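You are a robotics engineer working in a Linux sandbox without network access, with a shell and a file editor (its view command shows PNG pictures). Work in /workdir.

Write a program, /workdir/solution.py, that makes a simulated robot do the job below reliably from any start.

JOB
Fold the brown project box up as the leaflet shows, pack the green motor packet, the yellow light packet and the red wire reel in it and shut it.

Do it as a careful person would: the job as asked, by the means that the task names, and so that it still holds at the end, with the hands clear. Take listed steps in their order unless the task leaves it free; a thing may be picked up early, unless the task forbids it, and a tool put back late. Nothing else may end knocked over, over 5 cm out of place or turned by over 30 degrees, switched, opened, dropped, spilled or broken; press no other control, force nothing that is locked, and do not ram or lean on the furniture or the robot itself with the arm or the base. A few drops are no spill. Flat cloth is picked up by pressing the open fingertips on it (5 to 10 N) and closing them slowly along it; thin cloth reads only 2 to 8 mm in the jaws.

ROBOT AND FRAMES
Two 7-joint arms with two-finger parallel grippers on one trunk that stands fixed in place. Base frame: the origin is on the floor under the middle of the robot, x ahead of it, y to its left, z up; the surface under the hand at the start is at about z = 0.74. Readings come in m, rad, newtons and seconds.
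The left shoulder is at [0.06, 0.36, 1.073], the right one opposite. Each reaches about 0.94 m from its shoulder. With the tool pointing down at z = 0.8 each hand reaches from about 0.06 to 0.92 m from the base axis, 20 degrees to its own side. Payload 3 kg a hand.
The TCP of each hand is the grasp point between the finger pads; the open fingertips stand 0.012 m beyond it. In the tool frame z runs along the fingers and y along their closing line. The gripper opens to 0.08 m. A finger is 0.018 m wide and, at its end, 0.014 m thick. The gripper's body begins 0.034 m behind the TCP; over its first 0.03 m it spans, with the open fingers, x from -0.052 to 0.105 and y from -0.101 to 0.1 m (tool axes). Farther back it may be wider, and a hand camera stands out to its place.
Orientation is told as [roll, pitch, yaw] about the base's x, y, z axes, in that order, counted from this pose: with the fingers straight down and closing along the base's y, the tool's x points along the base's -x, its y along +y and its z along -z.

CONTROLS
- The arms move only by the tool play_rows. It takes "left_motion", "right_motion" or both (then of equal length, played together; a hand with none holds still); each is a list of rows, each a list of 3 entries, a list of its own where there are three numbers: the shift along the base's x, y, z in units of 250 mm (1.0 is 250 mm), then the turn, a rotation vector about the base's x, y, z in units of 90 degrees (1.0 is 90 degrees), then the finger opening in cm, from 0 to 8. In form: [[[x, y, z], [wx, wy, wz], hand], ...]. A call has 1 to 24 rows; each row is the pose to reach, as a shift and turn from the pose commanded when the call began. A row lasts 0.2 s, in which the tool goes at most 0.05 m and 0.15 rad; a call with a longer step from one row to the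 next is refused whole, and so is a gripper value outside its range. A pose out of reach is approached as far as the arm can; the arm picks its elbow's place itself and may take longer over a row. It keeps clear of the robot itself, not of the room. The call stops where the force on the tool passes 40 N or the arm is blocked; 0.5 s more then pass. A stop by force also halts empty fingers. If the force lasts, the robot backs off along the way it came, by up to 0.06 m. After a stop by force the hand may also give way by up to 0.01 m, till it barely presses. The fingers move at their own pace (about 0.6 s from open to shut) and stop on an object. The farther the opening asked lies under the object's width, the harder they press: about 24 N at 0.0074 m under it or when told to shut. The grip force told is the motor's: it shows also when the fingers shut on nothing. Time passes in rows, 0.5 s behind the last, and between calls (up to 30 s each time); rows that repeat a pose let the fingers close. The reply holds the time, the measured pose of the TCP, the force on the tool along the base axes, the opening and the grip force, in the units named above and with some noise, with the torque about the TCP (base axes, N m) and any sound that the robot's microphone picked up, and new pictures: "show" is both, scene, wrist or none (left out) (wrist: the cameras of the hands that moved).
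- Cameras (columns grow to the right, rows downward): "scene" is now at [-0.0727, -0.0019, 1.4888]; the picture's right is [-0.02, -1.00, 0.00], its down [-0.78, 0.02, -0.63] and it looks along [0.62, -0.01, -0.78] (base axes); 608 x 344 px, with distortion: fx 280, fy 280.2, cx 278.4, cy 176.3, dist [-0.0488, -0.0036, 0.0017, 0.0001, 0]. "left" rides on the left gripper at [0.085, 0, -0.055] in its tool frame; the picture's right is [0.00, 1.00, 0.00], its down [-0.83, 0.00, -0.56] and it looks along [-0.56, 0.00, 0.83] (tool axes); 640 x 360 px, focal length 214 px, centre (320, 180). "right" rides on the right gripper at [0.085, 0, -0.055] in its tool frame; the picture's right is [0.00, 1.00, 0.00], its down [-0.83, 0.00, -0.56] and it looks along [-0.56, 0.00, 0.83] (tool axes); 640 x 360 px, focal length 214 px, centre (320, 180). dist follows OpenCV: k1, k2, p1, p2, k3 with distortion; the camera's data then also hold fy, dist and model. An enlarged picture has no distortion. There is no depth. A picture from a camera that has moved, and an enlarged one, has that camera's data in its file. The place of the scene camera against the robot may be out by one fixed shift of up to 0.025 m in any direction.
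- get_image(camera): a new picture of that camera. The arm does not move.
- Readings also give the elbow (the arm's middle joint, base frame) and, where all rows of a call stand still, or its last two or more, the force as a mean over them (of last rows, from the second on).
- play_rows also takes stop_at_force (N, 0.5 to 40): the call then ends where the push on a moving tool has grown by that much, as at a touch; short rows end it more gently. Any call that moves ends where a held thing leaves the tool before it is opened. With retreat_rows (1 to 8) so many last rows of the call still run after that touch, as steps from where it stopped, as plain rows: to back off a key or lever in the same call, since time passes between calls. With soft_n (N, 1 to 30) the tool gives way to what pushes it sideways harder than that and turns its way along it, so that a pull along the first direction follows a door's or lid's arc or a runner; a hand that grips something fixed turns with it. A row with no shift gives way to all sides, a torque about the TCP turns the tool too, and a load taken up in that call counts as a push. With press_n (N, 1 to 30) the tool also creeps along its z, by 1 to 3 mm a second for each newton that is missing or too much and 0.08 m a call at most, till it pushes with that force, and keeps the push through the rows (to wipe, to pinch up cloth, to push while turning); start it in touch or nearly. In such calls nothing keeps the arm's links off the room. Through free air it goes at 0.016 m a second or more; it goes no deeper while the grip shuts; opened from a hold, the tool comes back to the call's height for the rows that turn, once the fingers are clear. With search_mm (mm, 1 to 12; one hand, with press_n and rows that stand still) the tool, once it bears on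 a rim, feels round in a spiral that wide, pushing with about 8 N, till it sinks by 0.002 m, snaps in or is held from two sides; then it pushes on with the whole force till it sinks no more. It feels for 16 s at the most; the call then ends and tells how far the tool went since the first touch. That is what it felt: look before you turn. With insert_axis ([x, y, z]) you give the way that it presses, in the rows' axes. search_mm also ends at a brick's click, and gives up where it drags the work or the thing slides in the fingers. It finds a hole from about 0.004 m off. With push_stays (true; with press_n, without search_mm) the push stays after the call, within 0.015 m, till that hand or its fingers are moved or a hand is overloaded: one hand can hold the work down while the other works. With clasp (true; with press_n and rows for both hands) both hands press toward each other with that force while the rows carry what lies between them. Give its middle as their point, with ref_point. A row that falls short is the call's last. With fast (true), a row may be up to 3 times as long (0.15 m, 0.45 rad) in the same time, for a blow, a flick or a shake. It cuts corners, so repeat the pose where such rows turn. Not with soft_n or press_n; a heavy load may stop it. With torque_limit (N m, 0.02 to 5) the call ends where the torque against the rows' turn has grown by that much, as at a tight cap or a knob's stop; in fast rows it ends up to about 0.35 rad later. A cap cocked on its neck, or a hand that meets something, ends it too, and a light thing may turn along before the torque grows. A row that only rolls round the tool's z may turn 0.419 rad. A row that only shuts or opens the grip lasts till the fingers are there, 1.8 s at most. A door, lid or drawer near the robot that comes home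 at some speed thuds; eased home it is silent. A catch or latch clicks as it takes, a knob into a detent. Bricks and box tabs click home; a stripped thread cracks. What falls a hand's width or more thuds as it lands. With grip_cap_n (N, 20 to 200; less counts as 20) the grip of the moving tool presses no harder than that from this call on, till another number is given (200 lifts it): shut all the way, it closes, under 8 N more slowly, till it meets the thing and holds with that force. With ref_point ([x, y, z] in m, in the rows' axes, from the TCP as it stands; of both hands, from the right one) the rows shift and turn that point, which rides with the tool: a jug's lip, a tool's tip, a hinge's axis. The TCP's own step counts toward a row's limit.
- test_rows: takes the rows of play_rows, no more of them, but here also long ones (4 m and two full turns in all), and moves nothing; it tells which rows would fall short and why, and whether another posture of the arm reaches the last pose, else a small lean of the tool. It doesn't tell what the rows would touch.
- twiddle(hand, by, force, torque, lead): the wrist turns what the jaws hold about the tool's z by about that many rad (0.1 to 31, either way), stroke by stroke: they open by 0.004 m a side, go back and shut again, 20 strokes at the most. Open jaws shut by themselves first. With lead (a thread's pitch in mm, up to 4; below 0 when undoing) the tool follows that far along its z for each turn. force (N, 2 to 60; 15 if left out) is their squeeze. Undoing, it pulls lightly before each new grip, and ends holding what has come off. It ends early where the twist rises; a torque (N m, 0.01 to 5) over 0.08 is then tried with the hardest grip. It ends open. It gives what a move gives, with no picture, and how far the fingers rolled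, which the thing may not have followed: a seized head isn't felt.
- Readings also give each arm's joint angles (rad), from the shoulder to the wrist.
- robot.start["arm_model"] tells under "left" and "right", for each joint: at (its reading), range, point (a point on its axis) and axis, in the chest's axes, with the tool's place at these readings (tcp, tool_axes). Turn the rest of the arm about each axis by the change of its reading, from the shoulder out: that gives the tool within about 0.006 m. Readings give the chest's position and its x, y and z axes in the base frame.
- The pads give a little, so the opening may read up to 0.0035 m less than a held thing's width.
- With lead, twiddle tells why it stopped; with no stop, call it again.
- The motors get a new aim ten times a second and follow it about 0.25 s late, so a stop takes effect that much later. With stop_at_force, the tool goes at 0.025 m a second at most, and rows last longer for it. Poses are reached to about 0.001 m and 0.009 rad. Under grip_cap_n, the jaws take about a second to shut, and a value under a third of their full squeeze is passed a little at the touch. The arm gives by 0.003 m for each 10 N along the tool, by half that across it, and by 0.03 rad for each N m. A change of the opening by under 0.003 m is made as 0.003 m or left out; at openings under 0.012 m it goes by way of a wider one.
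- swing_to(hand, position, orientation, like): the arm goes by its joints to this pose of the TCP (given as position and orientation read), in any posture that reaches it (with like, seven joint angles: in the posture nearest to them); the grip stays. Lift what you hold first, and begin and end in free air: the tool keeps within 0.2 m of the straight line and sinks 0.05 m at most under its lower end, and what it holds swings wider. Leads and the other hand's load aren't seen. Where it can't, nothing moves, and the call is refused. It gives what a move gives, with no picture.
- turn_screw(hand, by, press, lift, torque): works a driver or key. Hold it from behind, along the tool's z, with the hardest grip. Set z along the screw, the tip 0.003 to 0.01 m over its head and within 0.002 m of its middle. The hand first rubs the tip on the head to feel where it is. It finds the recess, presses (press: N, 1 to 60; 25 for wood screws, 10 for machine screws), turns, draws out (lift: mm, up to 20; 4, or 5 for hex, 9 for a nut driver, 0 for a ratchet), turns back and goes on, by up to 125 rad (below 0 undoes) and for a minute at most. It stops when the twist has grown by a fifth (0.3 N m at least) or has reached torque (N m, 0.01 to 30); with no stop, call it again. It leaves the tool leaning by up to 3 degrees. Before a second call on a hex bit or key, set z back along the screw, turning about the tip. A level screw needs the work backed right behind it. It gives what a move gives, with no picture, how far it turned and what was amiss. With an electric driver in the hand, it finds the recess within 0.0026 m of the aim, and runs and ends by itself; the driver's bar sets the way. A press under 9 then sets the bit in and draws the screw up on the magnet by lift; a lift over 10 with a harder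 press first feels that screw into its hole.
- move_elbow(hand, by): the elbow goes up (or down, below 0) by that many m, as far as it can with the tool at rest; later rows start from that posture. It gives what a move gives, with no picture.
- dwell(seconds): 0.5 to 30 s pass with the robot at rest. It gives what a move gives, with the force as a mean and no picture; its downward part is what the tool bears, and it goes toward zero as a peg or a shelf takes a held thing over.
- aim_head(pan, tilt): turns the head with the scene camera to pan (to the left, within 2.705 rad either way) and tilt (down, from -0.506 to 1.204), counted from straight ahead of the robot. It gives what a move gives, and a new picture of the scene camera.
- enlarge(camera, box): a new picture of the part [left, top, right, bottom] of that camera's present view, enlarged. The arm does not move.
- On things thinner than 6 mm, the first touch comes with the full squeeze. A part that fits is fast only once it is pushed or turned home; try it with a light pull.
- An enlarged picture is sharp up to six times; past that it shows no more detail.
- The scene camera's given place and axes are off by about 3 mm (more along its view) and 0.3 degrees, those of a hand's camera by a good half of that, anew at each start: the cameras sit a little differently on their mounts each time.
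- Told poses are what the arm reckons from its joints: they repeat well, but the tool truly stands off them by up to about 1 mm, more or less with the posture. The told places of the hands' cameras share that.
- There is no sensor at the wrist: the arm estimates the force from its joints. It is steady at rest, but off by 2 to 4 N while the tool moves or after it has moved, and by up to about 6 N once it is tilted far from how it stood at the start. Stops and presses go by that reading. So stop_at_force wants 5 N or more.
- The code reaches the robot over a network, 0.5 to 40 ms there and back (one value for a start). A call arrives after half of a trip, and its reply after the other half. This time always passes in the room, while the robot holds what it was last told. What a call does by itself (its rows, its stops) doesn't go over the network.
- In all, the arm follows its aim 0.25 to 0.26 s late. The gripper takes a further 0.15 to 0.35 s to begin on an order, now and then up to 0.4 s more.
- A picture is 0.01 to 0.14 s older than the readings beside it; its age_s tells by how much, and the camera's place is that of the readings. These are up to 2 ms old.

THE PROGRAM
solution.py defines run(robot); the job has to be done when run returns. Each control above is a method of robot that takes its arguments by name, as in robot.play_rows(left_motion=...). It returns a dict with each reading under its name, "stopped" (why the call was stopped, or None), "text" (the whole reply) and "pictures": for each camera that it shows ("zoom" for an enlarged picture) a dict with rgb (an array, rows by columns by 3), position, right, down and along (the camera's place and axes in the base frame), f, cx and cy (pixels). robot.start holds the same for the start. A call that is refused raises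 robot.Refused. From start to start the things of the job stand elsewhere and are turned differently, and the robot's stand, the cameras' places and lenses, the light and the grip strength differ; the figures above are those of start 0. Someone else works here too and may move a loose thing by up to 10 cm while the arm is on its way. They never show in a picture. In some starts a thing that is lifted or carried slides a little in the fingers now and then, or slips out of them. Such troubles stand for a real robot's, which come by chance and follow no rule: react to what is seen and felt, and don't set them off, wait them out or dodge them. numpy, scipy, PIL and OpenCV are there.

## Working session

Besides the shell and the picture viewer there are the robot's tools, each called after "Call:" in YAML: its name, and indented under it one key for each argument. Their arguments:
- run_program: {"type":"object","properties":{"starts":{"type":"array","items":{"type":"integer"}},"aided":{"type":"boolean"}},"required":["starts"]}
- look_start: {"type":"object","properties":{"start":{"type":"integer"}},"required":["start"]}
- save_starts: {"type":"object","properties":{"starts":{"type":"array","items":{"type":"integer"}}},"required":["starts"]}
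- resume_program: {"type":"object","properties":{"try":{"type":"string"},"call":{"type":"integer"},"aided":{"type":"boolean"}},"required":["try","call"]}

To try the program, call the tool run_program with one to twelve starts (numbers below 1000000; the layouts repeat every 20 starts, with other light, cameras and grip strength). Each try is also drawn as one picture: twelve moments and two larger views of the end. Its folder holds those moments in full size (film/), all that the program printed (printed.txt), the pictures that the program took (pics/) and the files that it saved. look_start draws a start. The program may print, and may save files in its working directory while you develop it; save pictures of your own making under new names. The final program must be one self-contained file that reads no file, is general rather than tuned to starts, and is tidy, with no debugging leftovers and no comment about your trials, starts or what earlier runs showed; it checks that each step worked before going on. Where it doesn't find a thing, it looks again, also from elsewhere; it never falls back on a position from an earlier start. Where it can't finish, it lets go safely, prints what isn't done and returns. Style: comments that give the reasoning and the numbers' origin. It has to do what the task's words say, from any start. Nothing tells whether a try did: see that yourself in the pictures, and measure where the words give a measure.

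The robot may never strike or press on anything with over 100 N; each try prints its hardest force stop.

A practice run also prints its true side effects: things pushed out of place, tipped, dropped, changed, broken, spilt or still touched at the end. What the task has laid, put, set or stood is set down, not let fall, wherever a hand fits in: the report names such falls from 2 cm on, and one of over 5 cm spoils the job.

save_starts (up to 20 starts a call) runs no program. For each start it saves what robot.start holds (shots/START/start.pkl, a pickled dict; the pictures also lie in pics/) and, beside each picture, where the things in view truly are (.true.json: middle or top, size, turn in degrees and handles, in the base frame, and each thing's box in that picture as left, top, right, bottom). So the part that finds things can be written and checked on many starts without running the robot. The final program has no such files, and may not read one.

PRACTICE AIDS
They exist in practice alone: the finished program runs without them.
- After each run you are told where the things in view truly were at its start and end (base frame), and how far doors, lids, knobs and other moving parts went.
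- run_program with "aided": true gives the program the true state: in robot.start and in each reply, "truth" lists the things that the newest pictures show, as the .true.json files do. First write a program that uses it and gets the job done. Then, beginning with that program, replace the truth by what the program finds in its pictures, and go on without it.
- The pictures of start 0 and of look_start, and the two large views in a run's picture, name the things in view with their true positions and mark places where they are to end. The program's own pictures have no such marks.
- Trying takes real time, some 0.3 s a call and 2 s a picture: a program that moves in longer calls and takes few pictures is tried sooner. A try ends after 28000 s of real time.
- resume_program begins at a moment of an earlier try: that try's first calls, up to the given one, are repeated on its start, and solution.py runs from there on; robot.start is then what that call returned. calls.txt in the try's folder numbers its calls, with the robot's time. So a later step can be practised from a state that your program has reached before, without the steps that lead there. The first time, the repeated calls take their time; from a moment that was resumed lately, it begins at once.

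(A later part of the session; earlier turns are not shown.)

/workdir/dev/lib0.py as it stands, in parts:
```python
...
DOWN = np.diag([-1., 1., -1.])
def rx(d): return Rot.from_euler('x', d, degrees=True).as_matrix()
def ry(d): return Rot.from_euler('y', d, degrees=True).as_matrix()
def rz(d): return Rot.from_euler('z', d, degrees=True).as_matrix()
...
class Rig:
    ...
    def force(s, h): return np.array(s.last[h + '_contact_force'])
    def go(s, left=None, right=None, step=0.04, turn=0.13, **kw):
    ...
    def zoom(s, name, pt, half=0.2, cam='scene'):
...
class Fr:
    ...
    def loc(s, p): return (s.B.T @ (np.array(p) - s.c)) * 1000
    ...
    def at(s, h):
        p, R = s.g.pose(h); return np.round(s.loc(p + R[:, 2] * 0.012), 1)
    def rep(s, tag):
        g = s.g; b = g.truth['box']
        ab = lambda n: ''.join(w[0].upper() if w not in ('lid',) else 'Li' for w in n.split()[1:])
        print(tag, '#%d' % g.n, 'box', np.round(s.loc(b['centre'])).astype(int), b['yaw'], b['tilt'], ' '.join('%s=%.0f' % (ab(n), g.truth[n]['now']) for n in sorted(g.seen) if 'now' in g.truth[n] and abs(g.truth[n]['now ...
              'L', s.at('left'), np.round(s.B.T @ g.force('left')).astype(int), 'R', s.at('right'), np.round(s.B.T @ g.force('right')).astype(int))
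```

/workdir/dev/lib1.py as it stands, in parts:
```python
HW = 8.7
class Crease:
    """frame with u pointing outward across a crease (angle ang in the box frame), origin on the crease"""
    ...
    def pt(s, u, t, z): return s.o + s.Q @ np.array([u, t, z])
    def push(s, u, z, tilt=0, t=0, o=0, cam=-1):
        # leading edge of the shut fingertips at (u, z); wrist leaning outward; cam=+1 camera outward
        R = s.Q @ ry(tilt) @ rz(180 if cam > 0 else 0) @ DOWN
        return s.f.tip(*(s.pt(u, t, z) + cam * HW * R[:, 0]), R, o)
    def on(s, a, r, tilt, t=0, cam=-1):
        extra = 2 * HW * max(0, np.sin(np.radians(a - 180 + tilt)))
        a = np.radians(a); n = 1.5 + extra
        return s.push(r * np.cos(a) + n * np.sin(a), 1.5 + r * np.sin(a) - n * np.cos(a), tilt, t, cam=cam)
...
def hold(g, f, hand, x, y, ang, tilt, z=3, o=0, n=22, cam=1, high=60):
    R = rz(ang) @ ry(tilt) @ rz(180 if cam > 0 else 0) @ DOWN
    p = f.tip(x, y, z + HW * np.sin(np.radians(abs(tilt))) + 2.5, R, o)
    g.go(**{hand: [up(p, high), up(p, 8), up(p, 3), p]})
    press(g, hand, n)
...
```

Call:
run_program:
  starts: [0]
  aided: true

```text
start 0: the program ran to its end; ended at 82 s after 65 calls; force stops 0; side effects: hk box is still touched; picture: runs/017_start0/film.png
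truly, at the start (base frame, m): brown project box middle [0.541, 0.001, 0.741], turned -74.0 degrees; green motor packet middle [0.624, 0.235, 0.75], turned -130.0 degrees; brown project box inside top [0.542, 0.002, 0.743], turned -74.0 degrees; yellow light packet middle [0.434, 0.17, 0.749], turned 28.0 degrees; red wire reel middle [0.583, -0.242, 0.75], turned 102.0 degrees; brown project box right back ear middle [0.646, -0.083, 0.741], turned to 0.0 degrees (shut 90.0, open 0.0); brown project box right side middle [0.571, -0.105, 0.741], turned to 0.0 degrees (shut 90.0, open 0.0); deck spacer middle [0.586, 0.52, 0.766], turned 90.0 degrees; brass thumb nut middle [0.526, 0.52, 0.754], turned 90.0 degrees; brown project box right lid wing middle [0.716, -0.052, 0.741], turned to 0.0 degrees (shut 90.0, open 0.0); brown project box left back ear middle [0.585, 0.129, 0.741], turned to 0.0 degrees (shut 90.0, open 0.0); brown project box right front ear middle [0.494, -0.127, 0.741], turned to -0.0 degrees (shut 90.0, open 0.0); rover battery middle [0.466, 0.527, 0.755], turned -90.0 degrees; brown project box left lid wing middle [0.661, 0.14, 0.741], turned to 0.0 degrees (shut 90.0, open 0.0); brown project box left side middle [0.51, 0.108, 0.741], turned to 0.0 degrees (shut 90.0, open 0.0); deck spacer middle [0.586, 0.57, 0.766], turned 90.0 degrees
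truly, at the end (base frame, m): brown project box middle [0.542, 0.003, 0.741], turned -74.0 degrees; green motor packet middle [0.624, 0.235, 0.75], turned -130.0 degrees; brown project box inside top [0.543, 0.004, 0.743], turned -74.0 degrees; yellow light packet middle [0.434, 0.17, 0.749], turned 28.0 degrees; red wire reel middle [0.583, -0.242, 0.75], turned 102.0 degrees; brown project box left side middle [0.511, 0.109, 0.742], turned to 0.2 degrees (shut 90.0, open 0.0); brown project box right side middle [0.573, -0.103, 0.742], turned to -0.0 degrees (shut 90.0, open 0.0); brown project box left back ear middle [0.585, 0.131, 0.742], turned to 0.1 degrees (shut 90.0, open 0.0); brown project box right back ear middle [0.647, -0.081, 0.742], turned to 0.1 degrees (shut 90.0, open 0.0); brown project box left front ear middle [0.434, 0.087, 0.742], turned to 0.0 degrees (shut 90.0, open 0.0); brown project box right front ear middle [0.496, -0.125, 0.742], turned to -0.0 degrees (shut 90.0, open 0.0); brown project box back wall middle [0.617, 0.025, 0.741], turned to 0.1 degrees (shut 90.0, open 0.0); brown project box front wall middle [0.467, -0.019, 0.742], turned to 0.0 degrees (shut 90.0, open 0.0); brown project box wall top middle [0.443, -0.026, 0.742], turned to -0.0 degrees (shut 90.0, open 0.0); brown project box inner wall middle [0.419, -0.033, 0.742], turned to -0.0 degrees (shut 90.0, open 0.0); brown project box left lid wing middle [0.661, 0.142, 0.742], turned to -0.0 degrees (shut 90.0, open 0.0)
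truly, parts that move: brown project box right back ear turns from 90 (shut) to 0 (open) degrees: 0 at the start, 0 to 0.1 on the way, 0.1 at the end; brown project box right side turns from 90 (shut) to 0 (open) degrees: 0 at the start, 0 to 8.5 on the way, -0 at the end; brown project box right lid wing turns from 90 (shut) to 0 (open) degrees: 0 at the start, 0 to 0 on the way, -0 at the end; brown project box left back ear turns from 90 (shut) to 0 (open) degrees: 0 at the start, 0 to 0.1 on the way, 0.1 at the end; brown project box right front ear turns from 90 (shut) to 0 (open) degrees: -0 at the start, -0 to -0 on the way, -0 at the end; brown project box left lid wing turns from 90 (shut) to 0 (open) degrees: 0 at the start, 0 to 0 on the way, -0 at the end; brown project box left side turns from 90 (shut) to 0 (open) degrees: 0 at the start, 0 to 0.2 on the way, 0.2 at the end; brown project box left front ear turns from 90 (shut) to 0 (open) degrees: -0 at the start, -0 to -0 on the way, 0 at the end
lean 20 roll 4 o 80 z 0.6 d 3: at [91.   6.8] F [6. 3.] | dz 2.3 a 3.0 F [7. 3.] | dz 5.6 a 7.3 F [7. 1.] bx -1.0 rest 0.3
lean 20 roll 4 o 80 z 0.6 d 5: at [91.8  6.7] F [9. 3.] | dz 2.4 a 3.4 F [9. 1.] | dz 5.4 a 7.5 F [ 7. -0.] bx 0.0 rest 0.1
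lean 20 roll 2.5 o 80 z 0.2 d 3: at [91.5  5.5] F [5. 2.] | dz 2.4 a 3.4 F [5. 0.] | dz 6.4 a 8.5 F [ 7. -0.] bx 0.0 rest 0.2
lean 20 roll 2.5 o 80 z 0.2 d 5: at [91.2  5.5] F [9. 3.] | dz 2.3 a 3.5 F [9. 2.] | dz 5.4 a 8.0 F [11.  1.] bx 0.0 rest 0.2
lean 20 roll 2.5 o 80 z -0.5 d 4: at [91.1  5.3] F [9. 6.] | dz 2.6 a 3.5 F [8. 2.] | dz 5.1 a 6.9 F [8. 1.] bx -1.0 rest 0.4
lean 0 roll 2.5 o 80 z 0.2 d 4: at [91.8  2.5] F [9. 2.] | dz 2.6 a 3.8 F [11.  2.] | dz 5.6 a 7.7 F [11. -1.] bx 0.0 rest 0.1
lean 8 roll 2.5 o 80 z 0.2 d 4: at [91.6  3.9] F [9. 1.] | dz 2.3 a 3.7 F [10. -1.] | dz 5.1 a 7.2 F [10.  1.] bx 0.0 rest 0.1
lean 30 roll 2.5 o 80 z 0.2 d 4: at [91.8  6.7] F [6. 3.] | dz 2.7 a 3.8 F [7. 1.] | dz 5.8 a 7.7 F [7. 1.] bx 0.0 rest 0.2
lean 20 roll 2.5 o 80 z 0.2 d 2: at [91.6  5.5] F [2. 5.] | dz 2.5 a 3.4 F [4. 2.] | dz 5.5 a 7.4 F [6. 1.] bx 0.0 rest 0.2
lean 20 roll 0 o -30 z 0 d 4: at [144.5   3.7] F [2. 0.] | dz 2.3 a 3.9 F [ 5. -2.] | dz 5.2 a 7.7 F [3. 0.] bx 0.0 rest 0.1
lean 0 roll 0 o -30 z 0 d 4: at [144.5   0.5] F [4. 0.] | dz 2.1 a 3.0 F [ 5. -1.] | dz 5.3 a 7.4 F [ 3. -0.] bx 0.0 rest 0.1
lean 20 roll -3 o -30 z 0 d 4: at [144.4   4. ] F [1. 2.] | dz 3.1 a 3.9 F [3. 1.] | dz 6.4 a 8.3 F [ 3. -1.] bx 0.0 rest -0.0
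```

```bash
cd /workdir/dev; cat >> lib1.py <<'EOF'
def fold(g, f, hand, c, L, last=170, t=0, d=3, r=None, tilt=0, cam=1, high=50, log=False, back=True):
    r = r or L - 10
    P = lambda u, z: c.push(u, z, tilt, t, cam=cam)
    z0 = 0.2 + 2 * HW * max(0, np.sin(np.radians(tilt)))
    g.go(**{hand: [P(L + 8, high), P(L + 8, 6), P(L + 7, 3)]})
    g.go(**{hand: [P(L + 4, z0), P(L - d, z0)]}, step=0.002)
    if log: f.rep('edge')
    A = np.radians([3, 7, 12, 18, 25, 32, 40, 48, 56])
    g.go(**{hand: [P(L * np.cos(a) - d + 2 * np.sin(a), z0 + L * np.sin(a) - 3 * np.sin(a) ** 2) for a in A]})
    if log: f.rep('lifted')
    g.go(**{hand: [P(1.5, r)] + [c.on(a, r, tilt, t, cam=cam) for a in np.linspace(100, last, 8)]}, step=0.006)
    if log: f.rep('over')
    if back:
        g.go(**{hand: [c.on(a, r, tilt, t, cam=cam) for a in np.arange(last - 20, 90, -20)] + [P(L - 10, r), P(L, high + 10)]}, step=0.012)
        if log: f.rep('back')
EOF
cat > e7.py <<'EOF'
def main(robot, g, f):
    tip = f.tip
    c = Crease(f, 0, 89, 0)
    g.go(right=c.push(50, 100, cam=1), left=tip(-65, 0, 120, ry(-30) @ DOWN))
    hold(g, f, 'left', -65, 0, 180, 28)
    g.zoom('a0', f.P(0, 0, 30), 0.25)
    fold(g, f, 'right', c, 42, log=True, last=170)
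    g.zoom('a2', f.P(0, 0, 30), 0.25)
    # reverse bending
    R = rz(180) @ DOWN
    g.go(right=tip(140, 0, 70, R))
    for a in (70, 50, 30, 10):
        g.go(right=[tip(60, 0, 70, R), tip(60, 0, 35, R)])
        way = [tip(89 + 35 * np.cos(b) - 1.5 * np.sin(b) - HW, 0, 1.5 + 35 * np.sin(b) + 1.5 * np.cos(b), R) for b in np.radians(np.arange(90, a - 1, -10))]
        g.go(right=way, step=0.01); f.rep(f'rev{a}')
        g.go(right=way[::-1] + [tip(60, 0, 35, R)], step=0.01); f.rep(f'  free')
EOF
cat lib0.py lib1.py e7.py > ../solution.py
```

```text
(no output)
```

Call:
run_program:
  starts: [0]
  aided: true

```text
start 0: the program ran to its end; ended at 43 s after 24 calls; force stops 0; side effects: hk box is still touched; picture: runs/018_start0/film.png
truly, at the start (base frame, m): brown project box middle [0.541, 0.001, 0.741], turned -74.0 degrees; green motor packet middle [0.624, 0.235, 0.75], turned -130.0 degrees; brown project box inside top [0.542, 0.002, 0.743], turned -74.0 degrees; yellow light packet middle [0.434, 0.17, 0.749], turned 28.0 degrees; red wire reel middle [0.583, -0.242, 0.75], turned 102.0 degrees; brown project box right back ear middle [0.646, -0.083, 0.741], turned to 0.0 degrees (shut 90.0, open 0.0); brown project box right side middle [0.571, -0.105, 0.741], turned to 0.0 degrees (shut 90.0, open 0.0); deck spacer middle [0.586, 0.52, 0.766], turned 90.0 degrees; brass thumb nut middle [0.526, 0.52, 0.754], turned 90.0 degrees; brown project box right lid wing middle [0.716, -0.052, 0.741], turned to 0.0 degrees (shut 90.0, open 0.0); brown project box left back ear middle [0.585, 0.129, 0.741], turned to 0.0 degrees (shut 90.0, open 0.0); brown project box right front ear middle [0.494, -0.127, 0.741], turned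 to -0.0 degrees (shut 90.0, open 0.0); rover battery middle [0.466, 0.527, 0.755], turned -90.0 degrees; brown project box left lid wing middle [0.661, 0.14, 0.741], turned to 0.0 degrees (shut 90.0, open 0.0); brown project box left side middle [0.51, 0.108, 0.741], turned to 0.0 degrees (shut 90.0, open 0.0); deck spacer middle [0.586, 0.57, 0.766], turned 90.0 degrees
truly, at the end (base frame, m): brown project box middle [0.541, 0.001, 0.741], turned -74.0 degrees; green motor packet middle [0.624, 0.235, 0.75], turned -130.0 degrees; brown project box inside top [0.543, 0.002, 0.743], turned -74.0 degrees; yellow light packet middle [0.434, 0.17, 0.749], turned 28.0 degrees; red wire reel middle [0.583, -0.242, 0.75], turned 102.0 degrees; brown project box left side middle [0.51, 0.108, 0.742], turned to 0.1 degrees (shut 90.0, open 0.0); brown project box right side middle [0.572, -0.105, 0.742], turned to 1.1 degrees (shut 90.0, open 0.0); brown project box left back ear middle [0.585, 0.129, 0.742], turned to 0.1 degrees (shut 90.0, open 0.0); brown project box left front ear middle [0.433, 0.085, 0.742], turned to 0.0 degrees (shut 90.0, open 0.0); brown project box right back ear middle [0.646, -0.083, 0.742], turned to 0.0 degrees (shut 90.0, open 0.0); brown project box right front ear middle [0.494, -0.127, 0.742], turned to -0.0 degrees (shut 90.0, open 0.0); brown project box back wall middle [0.616, 0.023, 0.741], turned to 0.1 degrees (shut 90.0, open 0.0); brown project box front wall middle [0.466, -0.02, 0.742], turned to 0.0 degrees (shut 90.0, open 0.0); brown project box wall top middle [0.442, -0.027, 0.742], turned to -0.0 degrees (shut 90.0, open 0.0); brown project box inner wall middle [0.418, -0.034, 0.742], turned to -0.0 degrees (shut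 90.0, open 0.0); brown project box left lid wing middle [0.661, 0.14, 0.742], turned to -0.0 degrees (shut 90.0, open 0.0)
truly, parts that move: brown project box right back ear turns from 90 (shut) to 0 (open) degrees: 0 at the start, 0 to 0 on the way, 0 at the end; brown project box right side turns from 90 (shut) to 0 (open) degrees: 0 at the start, 0 to 1.2 on the way, 1.1 at the end; brown project box right lid wing turns from 90 (shut) to 0 (open) degrees: 0 at the start, 0 to 0 on the way, 0 at the end; brown project box left back ear turns from 90 (shut) to 0 (open) degrees: 0 at the start, 0 to 0.1 on the way, 0.1 at the end; brown project box right front ear turns from 90 (shut) to 0 (open) degrees: -0 at the start, -0 to -0 on the way, -0 at the end; brown project box left lid wing turns from 90 (shut) to 0 (open) degrees: 0 at the start, 0 to 0 on the way, -0 at the end; brown project box left side turns from 90 (shut) to 0 (open) degrees: 0 at the start, 0 to 0.1 on the way, 0.1 at the end; brown project box left front ear turns from 90 (shut) to 0 (open) degrees: -0 at the start, -0 to -0 on the way, 0 at the end
edge #7 box [0 0 1] -74.0 0  L [-64.7   0.6   6.9] [-3 -4 21] R [140.1  -1.1   0.6] [ 5 -4 -1]
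lifted #8 box [0 0 1] -74.0 0 RS=1 L [-64.8   0.6   6.9] [-3 -3 20] R [119.6  -0.4  33.1] [-2 -1  0]
over #9 box [0 0 1] -74.0 0 RS=1 L [-64.8   0.7   6.9] [-3 -3 21] R [66.6 -0.1  9. ] [-2  0  0]
back #10 box [0 0 1] -74.0 0 RS=1 L [-64.8   0.7   6.9] [-3 -3 20] R [140.3  -0.3  60.7] [-2  0  1]
rev70 #14 box [0 0 1] -74.0 0 RS=1 L [-64.8   0.7   7. ] [-2 -2 20] R [91.8  0.  35.2] [-1  0  0]
  free #15 box [0 0 1] -74.0 0 RS=1 L [-64.8   0.7   7. ] [-2 -2 20] R [60.4 -0.2 35.6] [ 0 -1  0]
rev50 #17 box [0 0 1] -74.0 0 RS=1 L [-64.8   0.8   6.9] [-3 -2 23] R [101.6  -0.4  29.1] [-2  0  2]
  free #18 box [0 0 1] -74.0 0 RS=1 L [-64.8   0.8   6.9] [-2 -2 23] R [60.4 -0.7 34.9] [ 0 -1  0]
rev30 #20 box [0 0 1] -74.0 0 RS=1 L [-64.8   0.8   7. ] [-3 -2 21] R [110.6  -0.5  20.6] [-1 -1  2]
  free #21 box [0 0 1] -74.0 0 RS=1 L [-64.8   0.8   7. ] [-2 -2 21] R [60.3 -0.9 34.8] [ 1 -1  0]
rev10 #23 box [0 0 1] -74.0 0 RS=1 L [-64.8   0.8   6.9] [-2 -2 23] R [114.4  -0.8   8.9] [ 0 -1  0]
  free #24 box [0 0 1] -74.0 0 RS=1 L [-64.7   0.8   7. ] [-2 -1 20] R [60.5 -0.9 34.7] [ 0 -2  1]
```

```bash
cd /workdir/dev; python3 - <<'EOF'
s=open('lib1.py').read()
s=s.replace("""    g.go(**{hand: [P(L * np.cos(a) - d + 2 * np.sin(a), z0 + L * np.sin(a) - 3 * np.sin(a) ** 2) for a in A]})
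    if log: f.rep('lifted')
""","""    D = np.interp(np.degrees(A), [0, 25, 56], [d, d + 0.5, 2])
    W = [P((L - e) * np.cos(a), z0 + (L - e) * np.sin(a) * (1 - 0.0)) for a, e in zip(A, D)]
    for part in ([W[:2], W[2:4], W[4:6], W[6:]] if log > 1 else [W]):
        g.go(**{hand: part})
        if log: f.rep('lifted')
""")
open('lib1.py','w').write(s)
s=open('e7.py').read()
s=s.replace("log=True, last=170","log=2, last=170, d=6.5")
open('e7.py','w').write(s)
EOF
cat lib0.py lib1.py e7.py > ../solution.py
```

```text
(no output)
```

Call:
run_program:
  starts: [0]
  aided: true

```text
start 0: the program ran to its end; ended at 44 s after 27 calls; force stops 0; side effects: hk box is still touched; picture: runs/019_start0/film.png
truly, at the start (base frame, m): brown project box middle [0.541, 0.001, 0.741], turned -74.0 degrees; green motor packet middle [0.624, 0.235, 0.75], turned -130.0 degrees; brown project box inside top [0.542, 0.002, 0.743], turned -74.0 degrees; yellow light packet middle [0.434, 0.17, 0.749], turned 28.0 degrees; red wire reel middle [0.583, -0.242, 0.75], turned 102.0 degrees; brown project box right back ear middle [0.646, -0.083, 0.741], turned to 0.0 degrees (shut 90.0, open 0.0); brown project box right side middle [0.571, -0.105, 0.741], turned to 0.0 degrees (shut 90.0, open 0.0); deck spacer middle [0.586, 0.52, 0.766], turned 90.0 degrees; brass thumb nut middle [0.526, 0.52, 0.754], turned 90.0 degrees; brown project box right lid wing middle [0.716, -0.052, 0.741], turned to 0.0 degrees (shut 90.0, open 0.0); brown project box left back ear middle [0.585, 0.129, 0.741], turned to 0.0 degrees (shut 90.0, open 0.0); brown project box right front ear middle [0.494, -0.127, 0.741], turned to -0.0 degrees (shut 90.0, open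 0.0); rover battery middle [0.466, 0.527, 0.755], turned -90.0 degrees; brown project box left lid wing middle [0.661, 0.14, 0.741], turned to 0.0 degrees (shut 90.0, open 0.0); brown project box left side middle [0.51, 0.108, 0.741], turned to 0.0 degrees (shut 90.0, open 0.0); deck spacer middle [0.586, 0.57, 0.766], turned 90.0 degrees
truly, at the end (base frame, m): brown project box middle [0.541, 0.003, 0.741], turned -74.0 degrees; green motor packet middle [0.624, 0.235, 0.75], turned -130.0 degrees; brown project box inside top [0.543, 0.003, 0.743], turned -74.0 degrees; yellow light packet middle [0.434, 0.17, 0.749], turned 28.0 degrees; red wire reel middle [0.583, -0.242, 0.75], turned 102.0 degrees; brown project box left side middle [0.511, 0.109, 0.741], turned to 0.2 degrees (shut 90.0, open 0.0); brown project box right side middle [0.571, -0.104, 0.742], turned to 0.7 degrees (shut 90.0, open 0.0); brown project box left back ear middle [0.585, 0.13, 0.742], turned to 0.1 degrees (shut 90.0, open 0.0); brown project box left front ear middle [0.433, 0.087, 0.742], turned to 0.0 degrees (shut 90.0, open 0.0); brown project box right back ear middle [0.646, -0.082, 0.742], turned to 0.0 degrees (shut 90.0, open 0.0); brown project box right front ear middle [0.494, -0.126, 0.742], turned to -0.0 degrees (shut 90.0, open 0.0); brown project box back wall middle [0.616, 0.024, 0.741], turned to 0.1 degrees (shut 90.0, open 0.0); brown project box front wall middle [0.466, -0.019, 0.742], turned to 0.0 degrees (shut 90.0, open 0.0); brown project box wall top middle [0.442, -0.026, 0.742], turned to -0.0 degrees (shut 90.0, open 0.0); brown project box inner wall middle [0.418, -0.032, 0.742], turned to -0.0 degrees (shut 90.0, open 0.0); brown project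 box left lid wing middle [0.661, 0.141, 0.742], turned to -0.0 degrees (shut 90.0, open 0.0)
truly, parts that move: brown project box right back ear turns from 90 (shut) to 0 (open) degrees: 0 at the start, 0 to 0 on the way, 0 at the end; brown project box right side turns from 90 (shut) to 0 (open) degrees: 0 at the start, 0 to 4.9 on the way, 0.7 at the end; brown project box right lid wing turns from 90 (shut) to 0 (open) degrees: 0 at the start, 0 to 0 on the way, 0 at the end; brown project box left back ear turns from 90 (shut) to 0 (open) degrees: 0 at the start, 0 to 0.1 on the way, 0.1 at the end; brown project box right front ear turns from 90 (shut) to 0 (open) degrees: -0 at the start, -0 to -0 on the way, -0 at the end; brown project box left lid wing turns from 90 (shut) to 0 (open) degrees: 0 at the start, 0 to 0 on the way, -0 at the end; brown project box left side turns from 90 (shut) to 0 (open) degrees: 0 at the start, 0 to 0.2 on the way, 0.2 at the end; brown project box left front ear turns from 90 (shut) to 0 (open) degrees: -0 at the start, -0 to -0 on the way, 0 at the end
edge #7 box [-1  0  1] -74.0 0  L [-65.4   0.7   6.9] [-5 -2 21] R [139.2  -0.3   0.6] [12  0  0]
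lifted #8 box [-2  1  1] -74.0 0 RS=5 L [-65.8   0.8   6.9] [-6 -2 21] R [138.4  -0.9   4.3] [11 -1  0]
lifted #9 box [-2  1  1] -74.0 0 RS=1 L [-65.9   0.8   6.9] [-6 -2 21] R [130.8  -1.   11.3] [-2 -1  0]
lifted #10 box [-2  1  1] -74.0 0 RS=1 L [-65.9   0.8   6.9] [-6 -2 21] R [128.7  -0.7  19.5] [-1  1  1]
lifted #11 box [-2  1  1] -74.0 0 RS=1 L [-65.9   0.8   6.9] [-5 -2 21] R [120.2  -0.3  34.4] [-1 -2  1]
over #12 box [-2  1  1] -74.0 0 RS=1 L [-65.9   0.9   6.9] [-6 -2 21] R [66.1 -0.8  9. ] [ 0  0 -1]
back #13 box [-2  1  1] -74.0 0 RS=1 L [-65.8   1.    6.9] [-5 -1 20] R [139.5  -0.5  60.6] [ 0 -1  2]
rev70 #17 box [-2  1  1] -74.0 0 RS=1 L [-65.7   1.    7. ] [-4  0 21] R [90.9 -0.6 35.1] [-2 -1  1]
  free #18 box [-2  1  1] -74.0 0 RS=1 L [-65.7   1.    7. ] [-3  0 21] R [60.5 -0.9 35.2] [-1  0  1]
rev50 #20 box [-2  1  1] -74.0 0 RS=1 L [-65.6   1.    7. ] [-4  1 20] R [101.6  -0.5  30.2] [-1  0  3]
  free #21 box [-2  1  1] -74.0 0 RS=1 L [-65.6   1.1   7. ] [-4  0 21] R [59.7 -0.9 35.3] [-1  0 -1]
rev30 #23 box [-2  1  1] -74.0 0 RS=1 L [-65.6   1.1   7. ] [-4  0 21] R [109.8  -0.5  20.4] [ 0  0 -1]
  free #24 box [-2  1  1] -74.0 0 RS=1 L [-65.6   1.1   7. ] [-4  0 20] R [60.  -0.7 34.8] [0 0 1]
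rev10 #26 box [-2  1  1] -74.0 0 RS=1 L [-65.5   1.    6.9] [-4  0 24] R [114.6  -0.4   9.4] [ 0 -1  1]
  free #27 box [-2  1  1] -74.0 0 RS=1 L [-65.5   1.    6.9] [-4  0 23] R [60.8 -0.8 34.9] [ 1 -1 -2]
```

```bash
cd /workdir/dev; cat > e8.py <<'EOF'
def main(robot, g, f):
    tip = f.tip
    c = Crease(f, 0, 89, 0)
    g.go(right=c.pad(50, 100), left=tip(-65, 0, 120, ry(-30) @ DOWN))
    hold(g, f, 'left', -65, 0, 180, 28)
    g.zoom('a0', f.P(0, 0, 30), 0.25)
    L = 42
    for kind, lean, roll, o, z, d in [('side', 0, 0, 0, 0.0, 5), ('back', 0, 0, -28, 0, 5), ('back', 20, 0, -28, 0, 5), ('pad', 0, 2.5, 80, 0.2, 5), ('pad', 20, 2.5, 80, 0.2, 5)]:
        def pad(u, z):
            if kind == 'side': return c.push(u, z, cam=1)
            p = c.pad(u, z, lean=lean, roll=roll, o=o); return (p[0], p[1], max(p[2], 0))
        g.go(right=[pad(L + 8, 35), pad(L + 8, 3)])
        g.go(right=[pad(L + 4, z), pad(L + 2, z), pad(L - d, z)], step=0.002)
        a0 = f.at('right'); s = '%s lean %g: at %s F %s' % (kind, lean, a0[[0, 2]], np.round(f.B.T @ g.force('right'))[[0, 2]])
        for dz in (4, 6, 8, 10, 12, 14):
            g.go(right=pad(np.sqrt(L * L - dz * dz) - d, z + dz), step=0.002)
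            s += '\n   dx,dz %s a %.1f (%.1f mm) F %s' % ((f.at('right') - a0)[[0, 2]], g.truth['box right side']['now'], 42 * np.sin(np.radians(g.truth['box right side']['now'])), np.round(f.B.T @ g.force('right'), 1)[[0, 2]])
        b = f.loc(g.truth['box']['centre'])
        g.go(right=[pad(L + 8, z + 14), pad(L + 8, 35)], step=0.01)
        print(s, 'bx', np.round(b[0]), 'rest', g.truth['box right side']['now'])
        f.c[:2] = g.truth['box']['centre'][:2]
        g.go(right=[pad(L - 12, 35), pad(L - 12, 8), pad(L - 12, 3), pad(L - 12, 2)], step=0.004)
        g.go(right=[pad(L - 12, 35)])
        print('  flattened', g.truth['box right side']['now'])
EOF
cat lib0.py lib1.py e8.py > ../solution.py
```

```text
(no output)
```

Call:
run_program:
  starts: [0]
  aided: true

```text
start 0: the program ran to its end; ended at 89 s after 60 calls; force stops 0; side effects: hk box is still touched; picture: runs/020_start0/film.png
truly, at the start (base frame, m): brown project box middle [0.541, 0.001, 0.741], turned -74.0 degrees; green motor packet middle [0.624, 0.235, 0.75], turned -130.0 degrees; brown project box inside top [0.542, 0.002, 0.743], turned -74.0 degrees; yellow light packet middle [0.434, 0.17, 0.749], turned 28.0 degrees; red wire reel middle [0.583, -0.242, 0.75], turned 102.0 degrees; brown project box right back ear middle [0.646, -0.083, 0.741], turned to 0.0 degrees (shut 90.0, open 0.0); brown project box right side middle [0.571, -0.105, 0.741], turned to 0.0 degrees (shut 90.0, open 0.0); deck spacer middle [0.586, 0.52, 0.766], turned 90.0 degrees; brass thumb nut middle [0.526, 0.52, 0.754], turned 90.0 degrees; brown project box right lid wing middle [0.716, -0.052, 0.741], turned to 0.0 degrees (shut 90.0, open 0.0); brown project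 box left back ear middle [0.585, 0.129, 0.741], turned to 0.0 degrees (shut 90.0, open 0.0); brown project box right front ear middle [0.494, -0.127, 0.741], turned to -0.0 degrees (shut 90.0, open 0.0); rover battery middle [0.466, 0.527, 0.755], turned -90.0 degrees; brown project box left lid wing middle [0.661, 0.14, 0.741], turned to 0.0 degrees (shut 90.0, open 0.0); brown project box left side middle [0.51, 0.108, 0.741], turned to 0.0 degrees (shut 90.0, open 0.0); deck spacer middle [0.586, 0.57, 0.766], turned 90.0 degrees
truly, at the end (base frame, m): brown project box middle [0.541, 0.003, 0.741], turned -74.0 degrees; green motor packet middle [0.624, 0.235, 0.75], turned -130.0 degrees; brown project box inside top [0.542, 0.004, 0.743], turned -74.0 degrees; yellow light packet middle [0.434, 0.17, 0.749], turned 28.0 degrees; red wire reel middle [0.583, -0.242, 0.75], turned 102.0 degrees; brown project box left side middle [0.511, 0.11, 0.742], turned to 0.3 degrees (shut 90.0, open 0.0); brown project box right side middle [0.571, -0.103, 0.743], turned to 4.0 degrees (shut 90.0, open 0.0); brown project box left back ear middle [0.586, 0.13, 0.742], turned to 0.1 degrees (shut 90.0, open 0.0); brown project box left front ear middle [0.434, 0.088, 0.742], turned to 0.0 degrees (shut 90.0, open 0.0); brown project box right back ear middle [0.645, -0.082, 0.743], turned to 0.1 degrees (shut 90.0, open 0.0); brown project box right front ear middle [0.493, -0.125, 0.743], turned to 0.0 degrees (shut 90.0, open 0.0); brown project box back wall middle [0.616, 0.024, 0.741], turned to 0.1 degrees (shut 90.0, open 0.0); brown project box front wall middle [0.465, -0.018, 0.742], turned to 0.0 degrees (shut 90.0, open 0.0); brown project box wall top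 middle [0.442, -0.025, 0.742], turned to -0.0 degrees (shut 90.0, open 0.0); brown project box inner wall middle [0.418, -0.031, 0.742], turned to -0.0 degrees (shut 90.0, open 0.0); brown project box left lid wing middle [0.662, 0.141, 0.742], turned to 0.0 degrees (shut 90.0, open 0.0)
truly, parts that move: brown project box right back ear turns from 90 (shut) to 0 (open) degrees: 0 at the start, 0 to 0.1 on the way, 0.1 at the end; brown project box right side turns from 90 (shut) to 0 (open) degrees: 0 at the start, 0 to 19.8 on the way, 4 at the end; brown project box right lid wing turns from 90 (shut) to 0 (open) degrees: 0 at the start, 0 to 0 on the way, -0 at the end; brown project box left back ear turns from 90 (shut) to 0 (open) degrees: 0 at the start, 0 to 0.1 on the way, 0.1 at the end; brown project box right front ear turns from 90 (shut) to 0 (open) degrees: -0 at the start, -0 to -0 on the way, 0 at the end; brown project box left lid wing turns from 90 (shut) to 0 (open) degrees: 0 at the start, 0 to 0 on the way, 0 at the end; brown project box left side turns from 90 (shut) to 0 (open) degrees: 0 at the start, 0 to 0.3 on the way, 0.3 at the end; brown project box left front ear turns from 90 (shut) to 0 (open) degrees: -0 at the start, -0 to -0 on the way, 0 at the end
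side lean 0: at [139.6   0.7] F [9. 1.]
   dx,dz [-0.4  2.6] a 4.0 (2.9 mm) F [ 8.8 -0.7]
   dx,dz [-4.5  5.9] a 0.9 (0.7 mm) F [-2.4  0.5]
   dx,dz [-5.6  7.9] a 0.9 (0.7 mm) F [-1.3  2. ]
   dx,dz [-5.6  9.4] a 0.9 (0.7 mm) F [-1.5  1.5]
   dx,dz [-6.3 11.7] a 0.9 (0.7 mm) F [-0.3  1.1]
   dx,dz [-7.1 13.6] a 0.9 (0.7 mm) F [-1.   0.6] bx -1.0 rest 0.9
  flattened -0.0
back lean 0: at [144.4   0.5] F [7. 4.]
   dx,dz [-0.1  3.4] a 4.5 (3.3 mm) F [ 6.4 -1.1]
   dx,dz [-0.6  5.3] a 6.9 (5.0 mm) F [ 6.  -0.7]
   dx,dz [-1.1  7. ] a 9.3 (6.8 mm) F [ 7.2 -1.2]
   dx,dz [-1.4  9.2] a 12.0 (8.7 mm) F [ 7.3 -1.5]
   dx,dz [-1.7 11.1] a 14.4 (10.4 mm) F [ 6.9 -1.4]
   dx,dz [-2.1 12.8] a 17.0 (12.3 mm) F [ 7.6 -2.2] bx 0.0 rest 1.1
  flattened 1.0
back lean 20: at [143.9   3.3] F [7. 2.]
   dx,dz [-0.2  3.4] a 5.4 (4.0 mm) F [7.3 1.3]
   dx,dz [-1.2  5.1] a 7.7 (5.6 mm) F [6.  0.7]
   dx,dz [-1.2  6.9] a 10.2 (7.4 mm) F [5.  1.3]
   dx,dz [-1.6  8.2] a 12.1 (8.8 mm) F [4.3 0.5]
   dx,dz [-1.9 11. ] a 15.4 (11.2 mm) F [ 5.6 -0.2]
   dx,dz [-2.6 12.6] a 17.7 (12.8 mm) F [ 4.8 -2.4] bx -1.0 rest 2.2
  flattened 2.0
pad lean 0: at [91.3  2.4] F [7. 2.]
   dx,dz [0.  3.8] a 6.8 (5.0 mm) F [9.6 0.9]
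   dx,dz [-0.4  6. ] a 9.9 (7.2 mm) F [9.3 0.4]
   dx,dz [-0.6  7.5] a 11.9 (8.7 mm) F [8.5 0.1]
   dx,dz [-1.5  9.9] a 15.1 (10.9 mm) F [8.7 0.9]
   dx,dz [-1.5 11.3] a 17.1 (12.3 mm) F [ 9.4 -0.2]
   dx,dz [-2.1 12.8] a 19.5 (14.0 mm) F [10.3 -0.6] bx 0.0 rest 3.5
  flattened 3.2
pad lean 20: at [91.3  5.5] F [7. 2.]
   dx,dz [-0.4  3.5] a 8.2 (6.0 mm) F [6.9 0.2]
   dx,dz [-0.4  4.9] a 10.0 (7.3 mm) F [ 4.4 -0.9]
   dx,dz [-0.9  7. ] a 12.7 (9.2 mm) F [6.9 1.1]
   dx,dz [-1.2  8.3] a 14.6 (10.6 mm) F [8.1 0.2]
   dx,dz [-1.9 10.6] a 17.7 (12.8 mm) F [6.6 0.2]
   dx,dz [-2.4 12.2] a 19.8 (14.2 mm) F [7.9 1.1] bx 0.0 rest 4.5
  flattened 4.0
```

```bash
cd /workdir/dev; cat >> lib1.py <<'EOF'
TH = 13.7
def bk(c, u, z, t=0, tilt=0, lean=0, cam=1):
    # inward bottom edge of the shut fingers' back at (u, t, z); closing line across the crease; cam=+1: camera toward -t
    R = c.Q @ ry(tilt) @ rx(lean) @ rz(90 * cam) @ DOWN
    out = R[:, 1] * np.sign(R[:, 1] @ c.Q[:, 0]); low = R[:, 0] * -np.sign(R[2, 0]) * (abs(lean) > 1)
    return c.f.tip(*(c.pt(u, t, z) + out * TH - low * HW), R, 0)
def polar(a, r, n=1.5):
    a = np.radians(a); return r * np.cos(a) + n * np.sin(a), 1.5 + r * np.sin(a) - n * np.cos(a)
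def fold(g, f, hand, c, L, last=170, d=5, r=None, high=50, log=False, back=True, **k):
    r = r or L - 10
    P = lambda u, z: bk(c, u, z, **k)
    g.go(**{hand: [P(L + 8, high), P(L + 8, 6), P(L + 7, 3)]})
    g.go(**{hand: [P(L + 4, 0), P(L - d, 0)]}, step=0.002)
    if log: f.rep('edge')
    A = np.radians([3, 7, 12, 18, 25, 32, 40, 48, 56])
    D = np.interp(np.degrees(A), [0, 25, 56], [d, d + 0.5, 2])
    W = [P((L - e) * np.cos(a), (L - e / 2) * np.sin(a)) for a, e in zip(A, D)]
    for part in ([W[:2], W[2:4], W[4:6], W[6:]] if log > 1 else [W]):
        g.go(**{hand: part})
        if log: f.rep('lifted')
    g.go(**{hand: [P(*polar(a, r)) for a in np.linspace(90, last, 9)]}, step=0.006)
    if log: f.rep('over')
    if back:
        g.go(**{hand: [P(*polar(a, r)) for a in np.arange(last - 20, 90, -20)] + [P(L - 10, r), P(L, high + 10)]}, step=0.012)
        if log: f.rep('back')
EOF
sed -i 's/log=2, last=170, d=6.5/log=1, last=170, d=5/; s/g.go(right=c.push(50, 100, cam=1)/g.go(right=bk(c, 50, 100)/' e7.py; cat lib0.py lib1.py e7.py > ../solution.py
```

```text
(no output)
```

Call:
run_program:
  starts: [0]
  aided: true

```text
start 0: the program ran to its end; ended at 43 s after 24 calls; force stops 0; side effects: hk box is still touched; picture: runs/021_start0/film.png
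truly, at the start (base frame, m): brown project box middle [0.541, 0.001, 0.741], turned -74.0 degrees; green motor packet middle [0.624, 0.235, 0.75], turned -130.0 degrees; brown project box inside top [0.542, 0.002, 0.743], turned -74.0 degrees; yellow light packet middle [0.434, 0.17, 0.749], turned 28.0 degrees; red wire reel middle [0.583, -0.242, 0.75], turned 102.0 degrees; brown project box right back ear middle [0.646, -0.083, 0.741], turned to 0.0 degrees (shut 90.0, open 0.0); brown project box right side middle [0.571, -0.105, 0.741], turned to 0.0 degrees (shut 90.0, open 0.0); deck spacer middle [0.586, 0.52, 0.766], turned 90.0 degrees; brass thumb nut middle [0.526, 0.52, 0.754], turned 90.0 degrees; brown project box right lid wing middle [0.716, -0.052, 0.741], turned to 0.0 degrees (shut 90.0, open 0.0); brown project box left back ear middle [0.585, 0.129, 0.741], turned to 0.0 degrees (shut 90.0, open 0.0); brown project box right front ear middle [0.494, -0.127, 0.741], turned to -0.0 degrees (shut 90.0, open 0.0); rover battery middle [0.466, 0.527, 0.755], turned -90.0 degrees; brown project box left lid wing middle [0.661, 0.14, 0.741], turned to 0.0 degrees (shut 90.0, open 0.0); brown project box left side middle [0.51, 0.108, 0.741], turned to 0.0 degrees (shut 90.0, open 0.0); deck spacer middle [0.586, 0.57, 0.766], turned 90.0 degrees
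truly, at the end (base frame, m): brown project box middle [0.541, 0.002, 0.741], turned -74.0 degrees; green motor packet middle [0.624, 0.235, 0.75], turned -130.0 degrees; brown project box inside top [0.543, 0.002, 0.743], turned -74.0 degrees; yellow light packet middle [0.434, 0.17, 0.749], turned 28.0 degrees; red wire reel middle [0.583, -0.242, 0.75], turned 102.0 degrees; brown project box left side middle [0.51, 0.108, 0.742], turned to 0.3 degrees (shut 90.0, open 0.0); brown project box right side middle [0.57, -0.1, 0.755], turned to 38.3 degrees (shut 90.0, open 0.0); brown project box left back ear middle [0.585, 0.129, 0.742], turned to 0.2 degrees (shut 90.0, open 0.0); brown project box left front ear middle [0.433, 0.086, 0.742], turned to 0.0 degrees (shut 90.0, open 0.0); brown project box right back ear middle [0.645, -0.079, 0.754], turned to -3.6 degrees (shut 90.0, open 0.0); brown project box right front ear middle [0.493, -0.123, 0.754], turned to -3.4 degrees (shut 90.0, open 0.0); brown project box back wall middle [0.616, 0.023, 0.742], turned to 0.2 degrees (shut 90.0, open 0.0); brown project box front wall middle [0.466, -0.02, 0.742], turned to 0.0 degrees (shut 90.0, open 0.0); brown project box wall top middle [0.442, -0.027, 0.742], turned to -0.0 degrees (shut 90.0, open 0.0); brown project box inner wall middle [0.418, -0.034, 0.742], turned to -0.0 degrees (shut 90.0, open 0.0); brown project box left lid wing middle [0.661, 0.14, 0.742], turned to -0.0 degrees (shut 90.0, open 0.0)
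truly, parts that move: brown project box right back ear turns from 90 (shut) to 0 (open) degrees: 0 at the start, -21.4 to 0 on the way, -3.6 at the end; brown project box right side turns from 90 (shut) to 0 (open) degrees: 0 at the start, 0 to 145.4 on the way, 38.3 at the end; brown project box right lid wing turns from 90 (shut) to 0 (open) degrees: 0 at the start, 0 to 0 on the way, 0 at the end; brown project box left back ear turns from 90 (shut) to 0 (open) degrees: 0 at the start, 0 to 0.2 on the way, 0.2 at the end; brown project box right front ear turns from 90 (shut) to 0 (open) degrees: -0 at the start, -21.4 to -0 on the way, -3.4 at the end; brown project box left lid wing turns from 90 (shut) to 0 (open) degrees: 0 at the start, 0 to 0 on the way, -0 at the end; brown project box left side turns from 90 (shut) to 0 (open) degrees: 0 at the start, 0 to 0.3 on the way, 0.3 at the end; brown project box left front ear turns from 90 (shut) to 0 (open) degrees: -0 at the start, -0 to -0 on the way, 0 at the end
edge #7 box [0 0 1] -74.0 0  L [-64.8   0.7   6.9] [-3 -3 23] R [143.9  -0.9   0.7] [ 8 -2  2]
lifted #8 box [-1  0  1] -74.0 0 RS=54 L [-65.    0.8   6.9] [-3 -3 22] R [127.2  -0.6  35.5] [ 6 -1  1]
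over #9 box [-1  0  1] -74.0 0 RBE=-21 RFE=-21 RS=145 L [-65.1   0.9   6.9] [-2 -1 21] R [73.2  0.4 19.5] [  5 -11  26]
back #10 box [-1  0  1] -74.0 0 RBE=-9 RFE=-9 RS=73 L [-65.    1.    6.9] [-3 -2 22] R [145.5  -0.8  60.3] [-1  0 -2]
rev70 #14 box [-1  0  1] -74.0 0 RBE=-9 RFE=-9 RS=68 L [-65.    1.1   6.9] [-3 -2 23] R [91.4 -0.5 35.7] [-1 -2  2]
  free #15 box [-1  0  1] -74.0 0 RBE=-9 RFE=-9 RS=68 L [-65.    1.1   6.9] [-3 -2 22] R [60.5 -0.7 35. ] [0 0 1]
rev50 #17 box [-1  0  1] -74.0 0 RBE=-5 RFE=-5 RS=49 L [-65.    1.1   7. ] [-2 -1 23] R [101.5  -0.3  29.7] [-1 -1  2]
  free #18 box [-1  0  1] -74.0 0 RBE=-6 RFE=-6 RS=56 L [-65.    1.2   7. ] [-1 -1 22] R [59.9 -0.9 35.7] [-1 -1  0]
rev30 #20 box [-1  0  1] -74.0 0 RBE=-2 RFE=-2 RS=29 L [-65.    1.2   7. ] [-1 -1 22] R [110.3  -0.4  20.8] [-2  3  2]
  free #21 box [-1  0  1] -74.0 0 RBE=-6 RFE=-6 RS=55 L [-64.9   1.2   7. ] [-2 -1 22] R [60.4 -1.2 35.2] [-1 -3  0]
rev10 #23 box [-1  0  1] -74.0 0 RBE=-1 RFE=-1 RS=11 L [-64.9   1.2   7. ] [-2 -1 22] R [114.8  -0.8  10. ] [-1  0  2]
  free #24 box [-1  0  1] -74.0 0 RBE=-4 RFE=-3 RS=38 L [-64.9   1.2   7. ] [-1  0 21] R [59.9 -0.9 35.3] [ 0  0 -1]
```

```bash
cd /workdir; cat dev/mont.py; ls runs/021_start0/film; python3 dev/mont.py 021 2 1 'a2.png' 'film/*0[4-6]*'
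```

```text
import sys, glob, os
from PIL import Image, ImageDraw
# usage: mont.py run_number cols [scale] names...   (names may be globs; default: all pngs saved by program)
run=sorted(glob.glob(f'/workdir/runs/{int(sys.argv[1]):03d}_*'))[-1]
cols=int(sys.argv[2]); sc=float(sys.argv[3])
fs=[]
for n in sys.argv[4:] or ['*']:
    fs+=[f for f in sorted(glob.glob(f'{run}/{n}.png')) if not f.endswith('film.png')]
ims=[Image.open(f).convert('RGB') for f in fs]
W,H=int(ims[0].size[0]*sc),int(ims[0].size[1]*sc)
rows=(len(ims)+cols-1)//cols
o=Image.new('RGB',(cols*W,rows*H))
for i,(m,f) in enumerate(zip(ims,fs)):
    m=m.resize((W,H),Image.LANCZOS).point(lambda v:int(255*(v/255)**0.8)); ImageDraw.Draw(m).text((4,4),os.path.basename(f)[:-4],fill=(255,255,0))
    o.paste(m,((i%cols)*W,(i//cols)*H))
o.save('/workdir/pics/m.png'); print(run,len(ims),o.size)
00_0s.png
01_6s.png
02_6s.png
03_12s.png
04_17s.png
05_23s.png
06_23s.png
07_28s.png
08_35s.png
09_41s.png
10_41s.png
11_43s.png
/workdir/runs/021_start0 3 (1280, 800)
```

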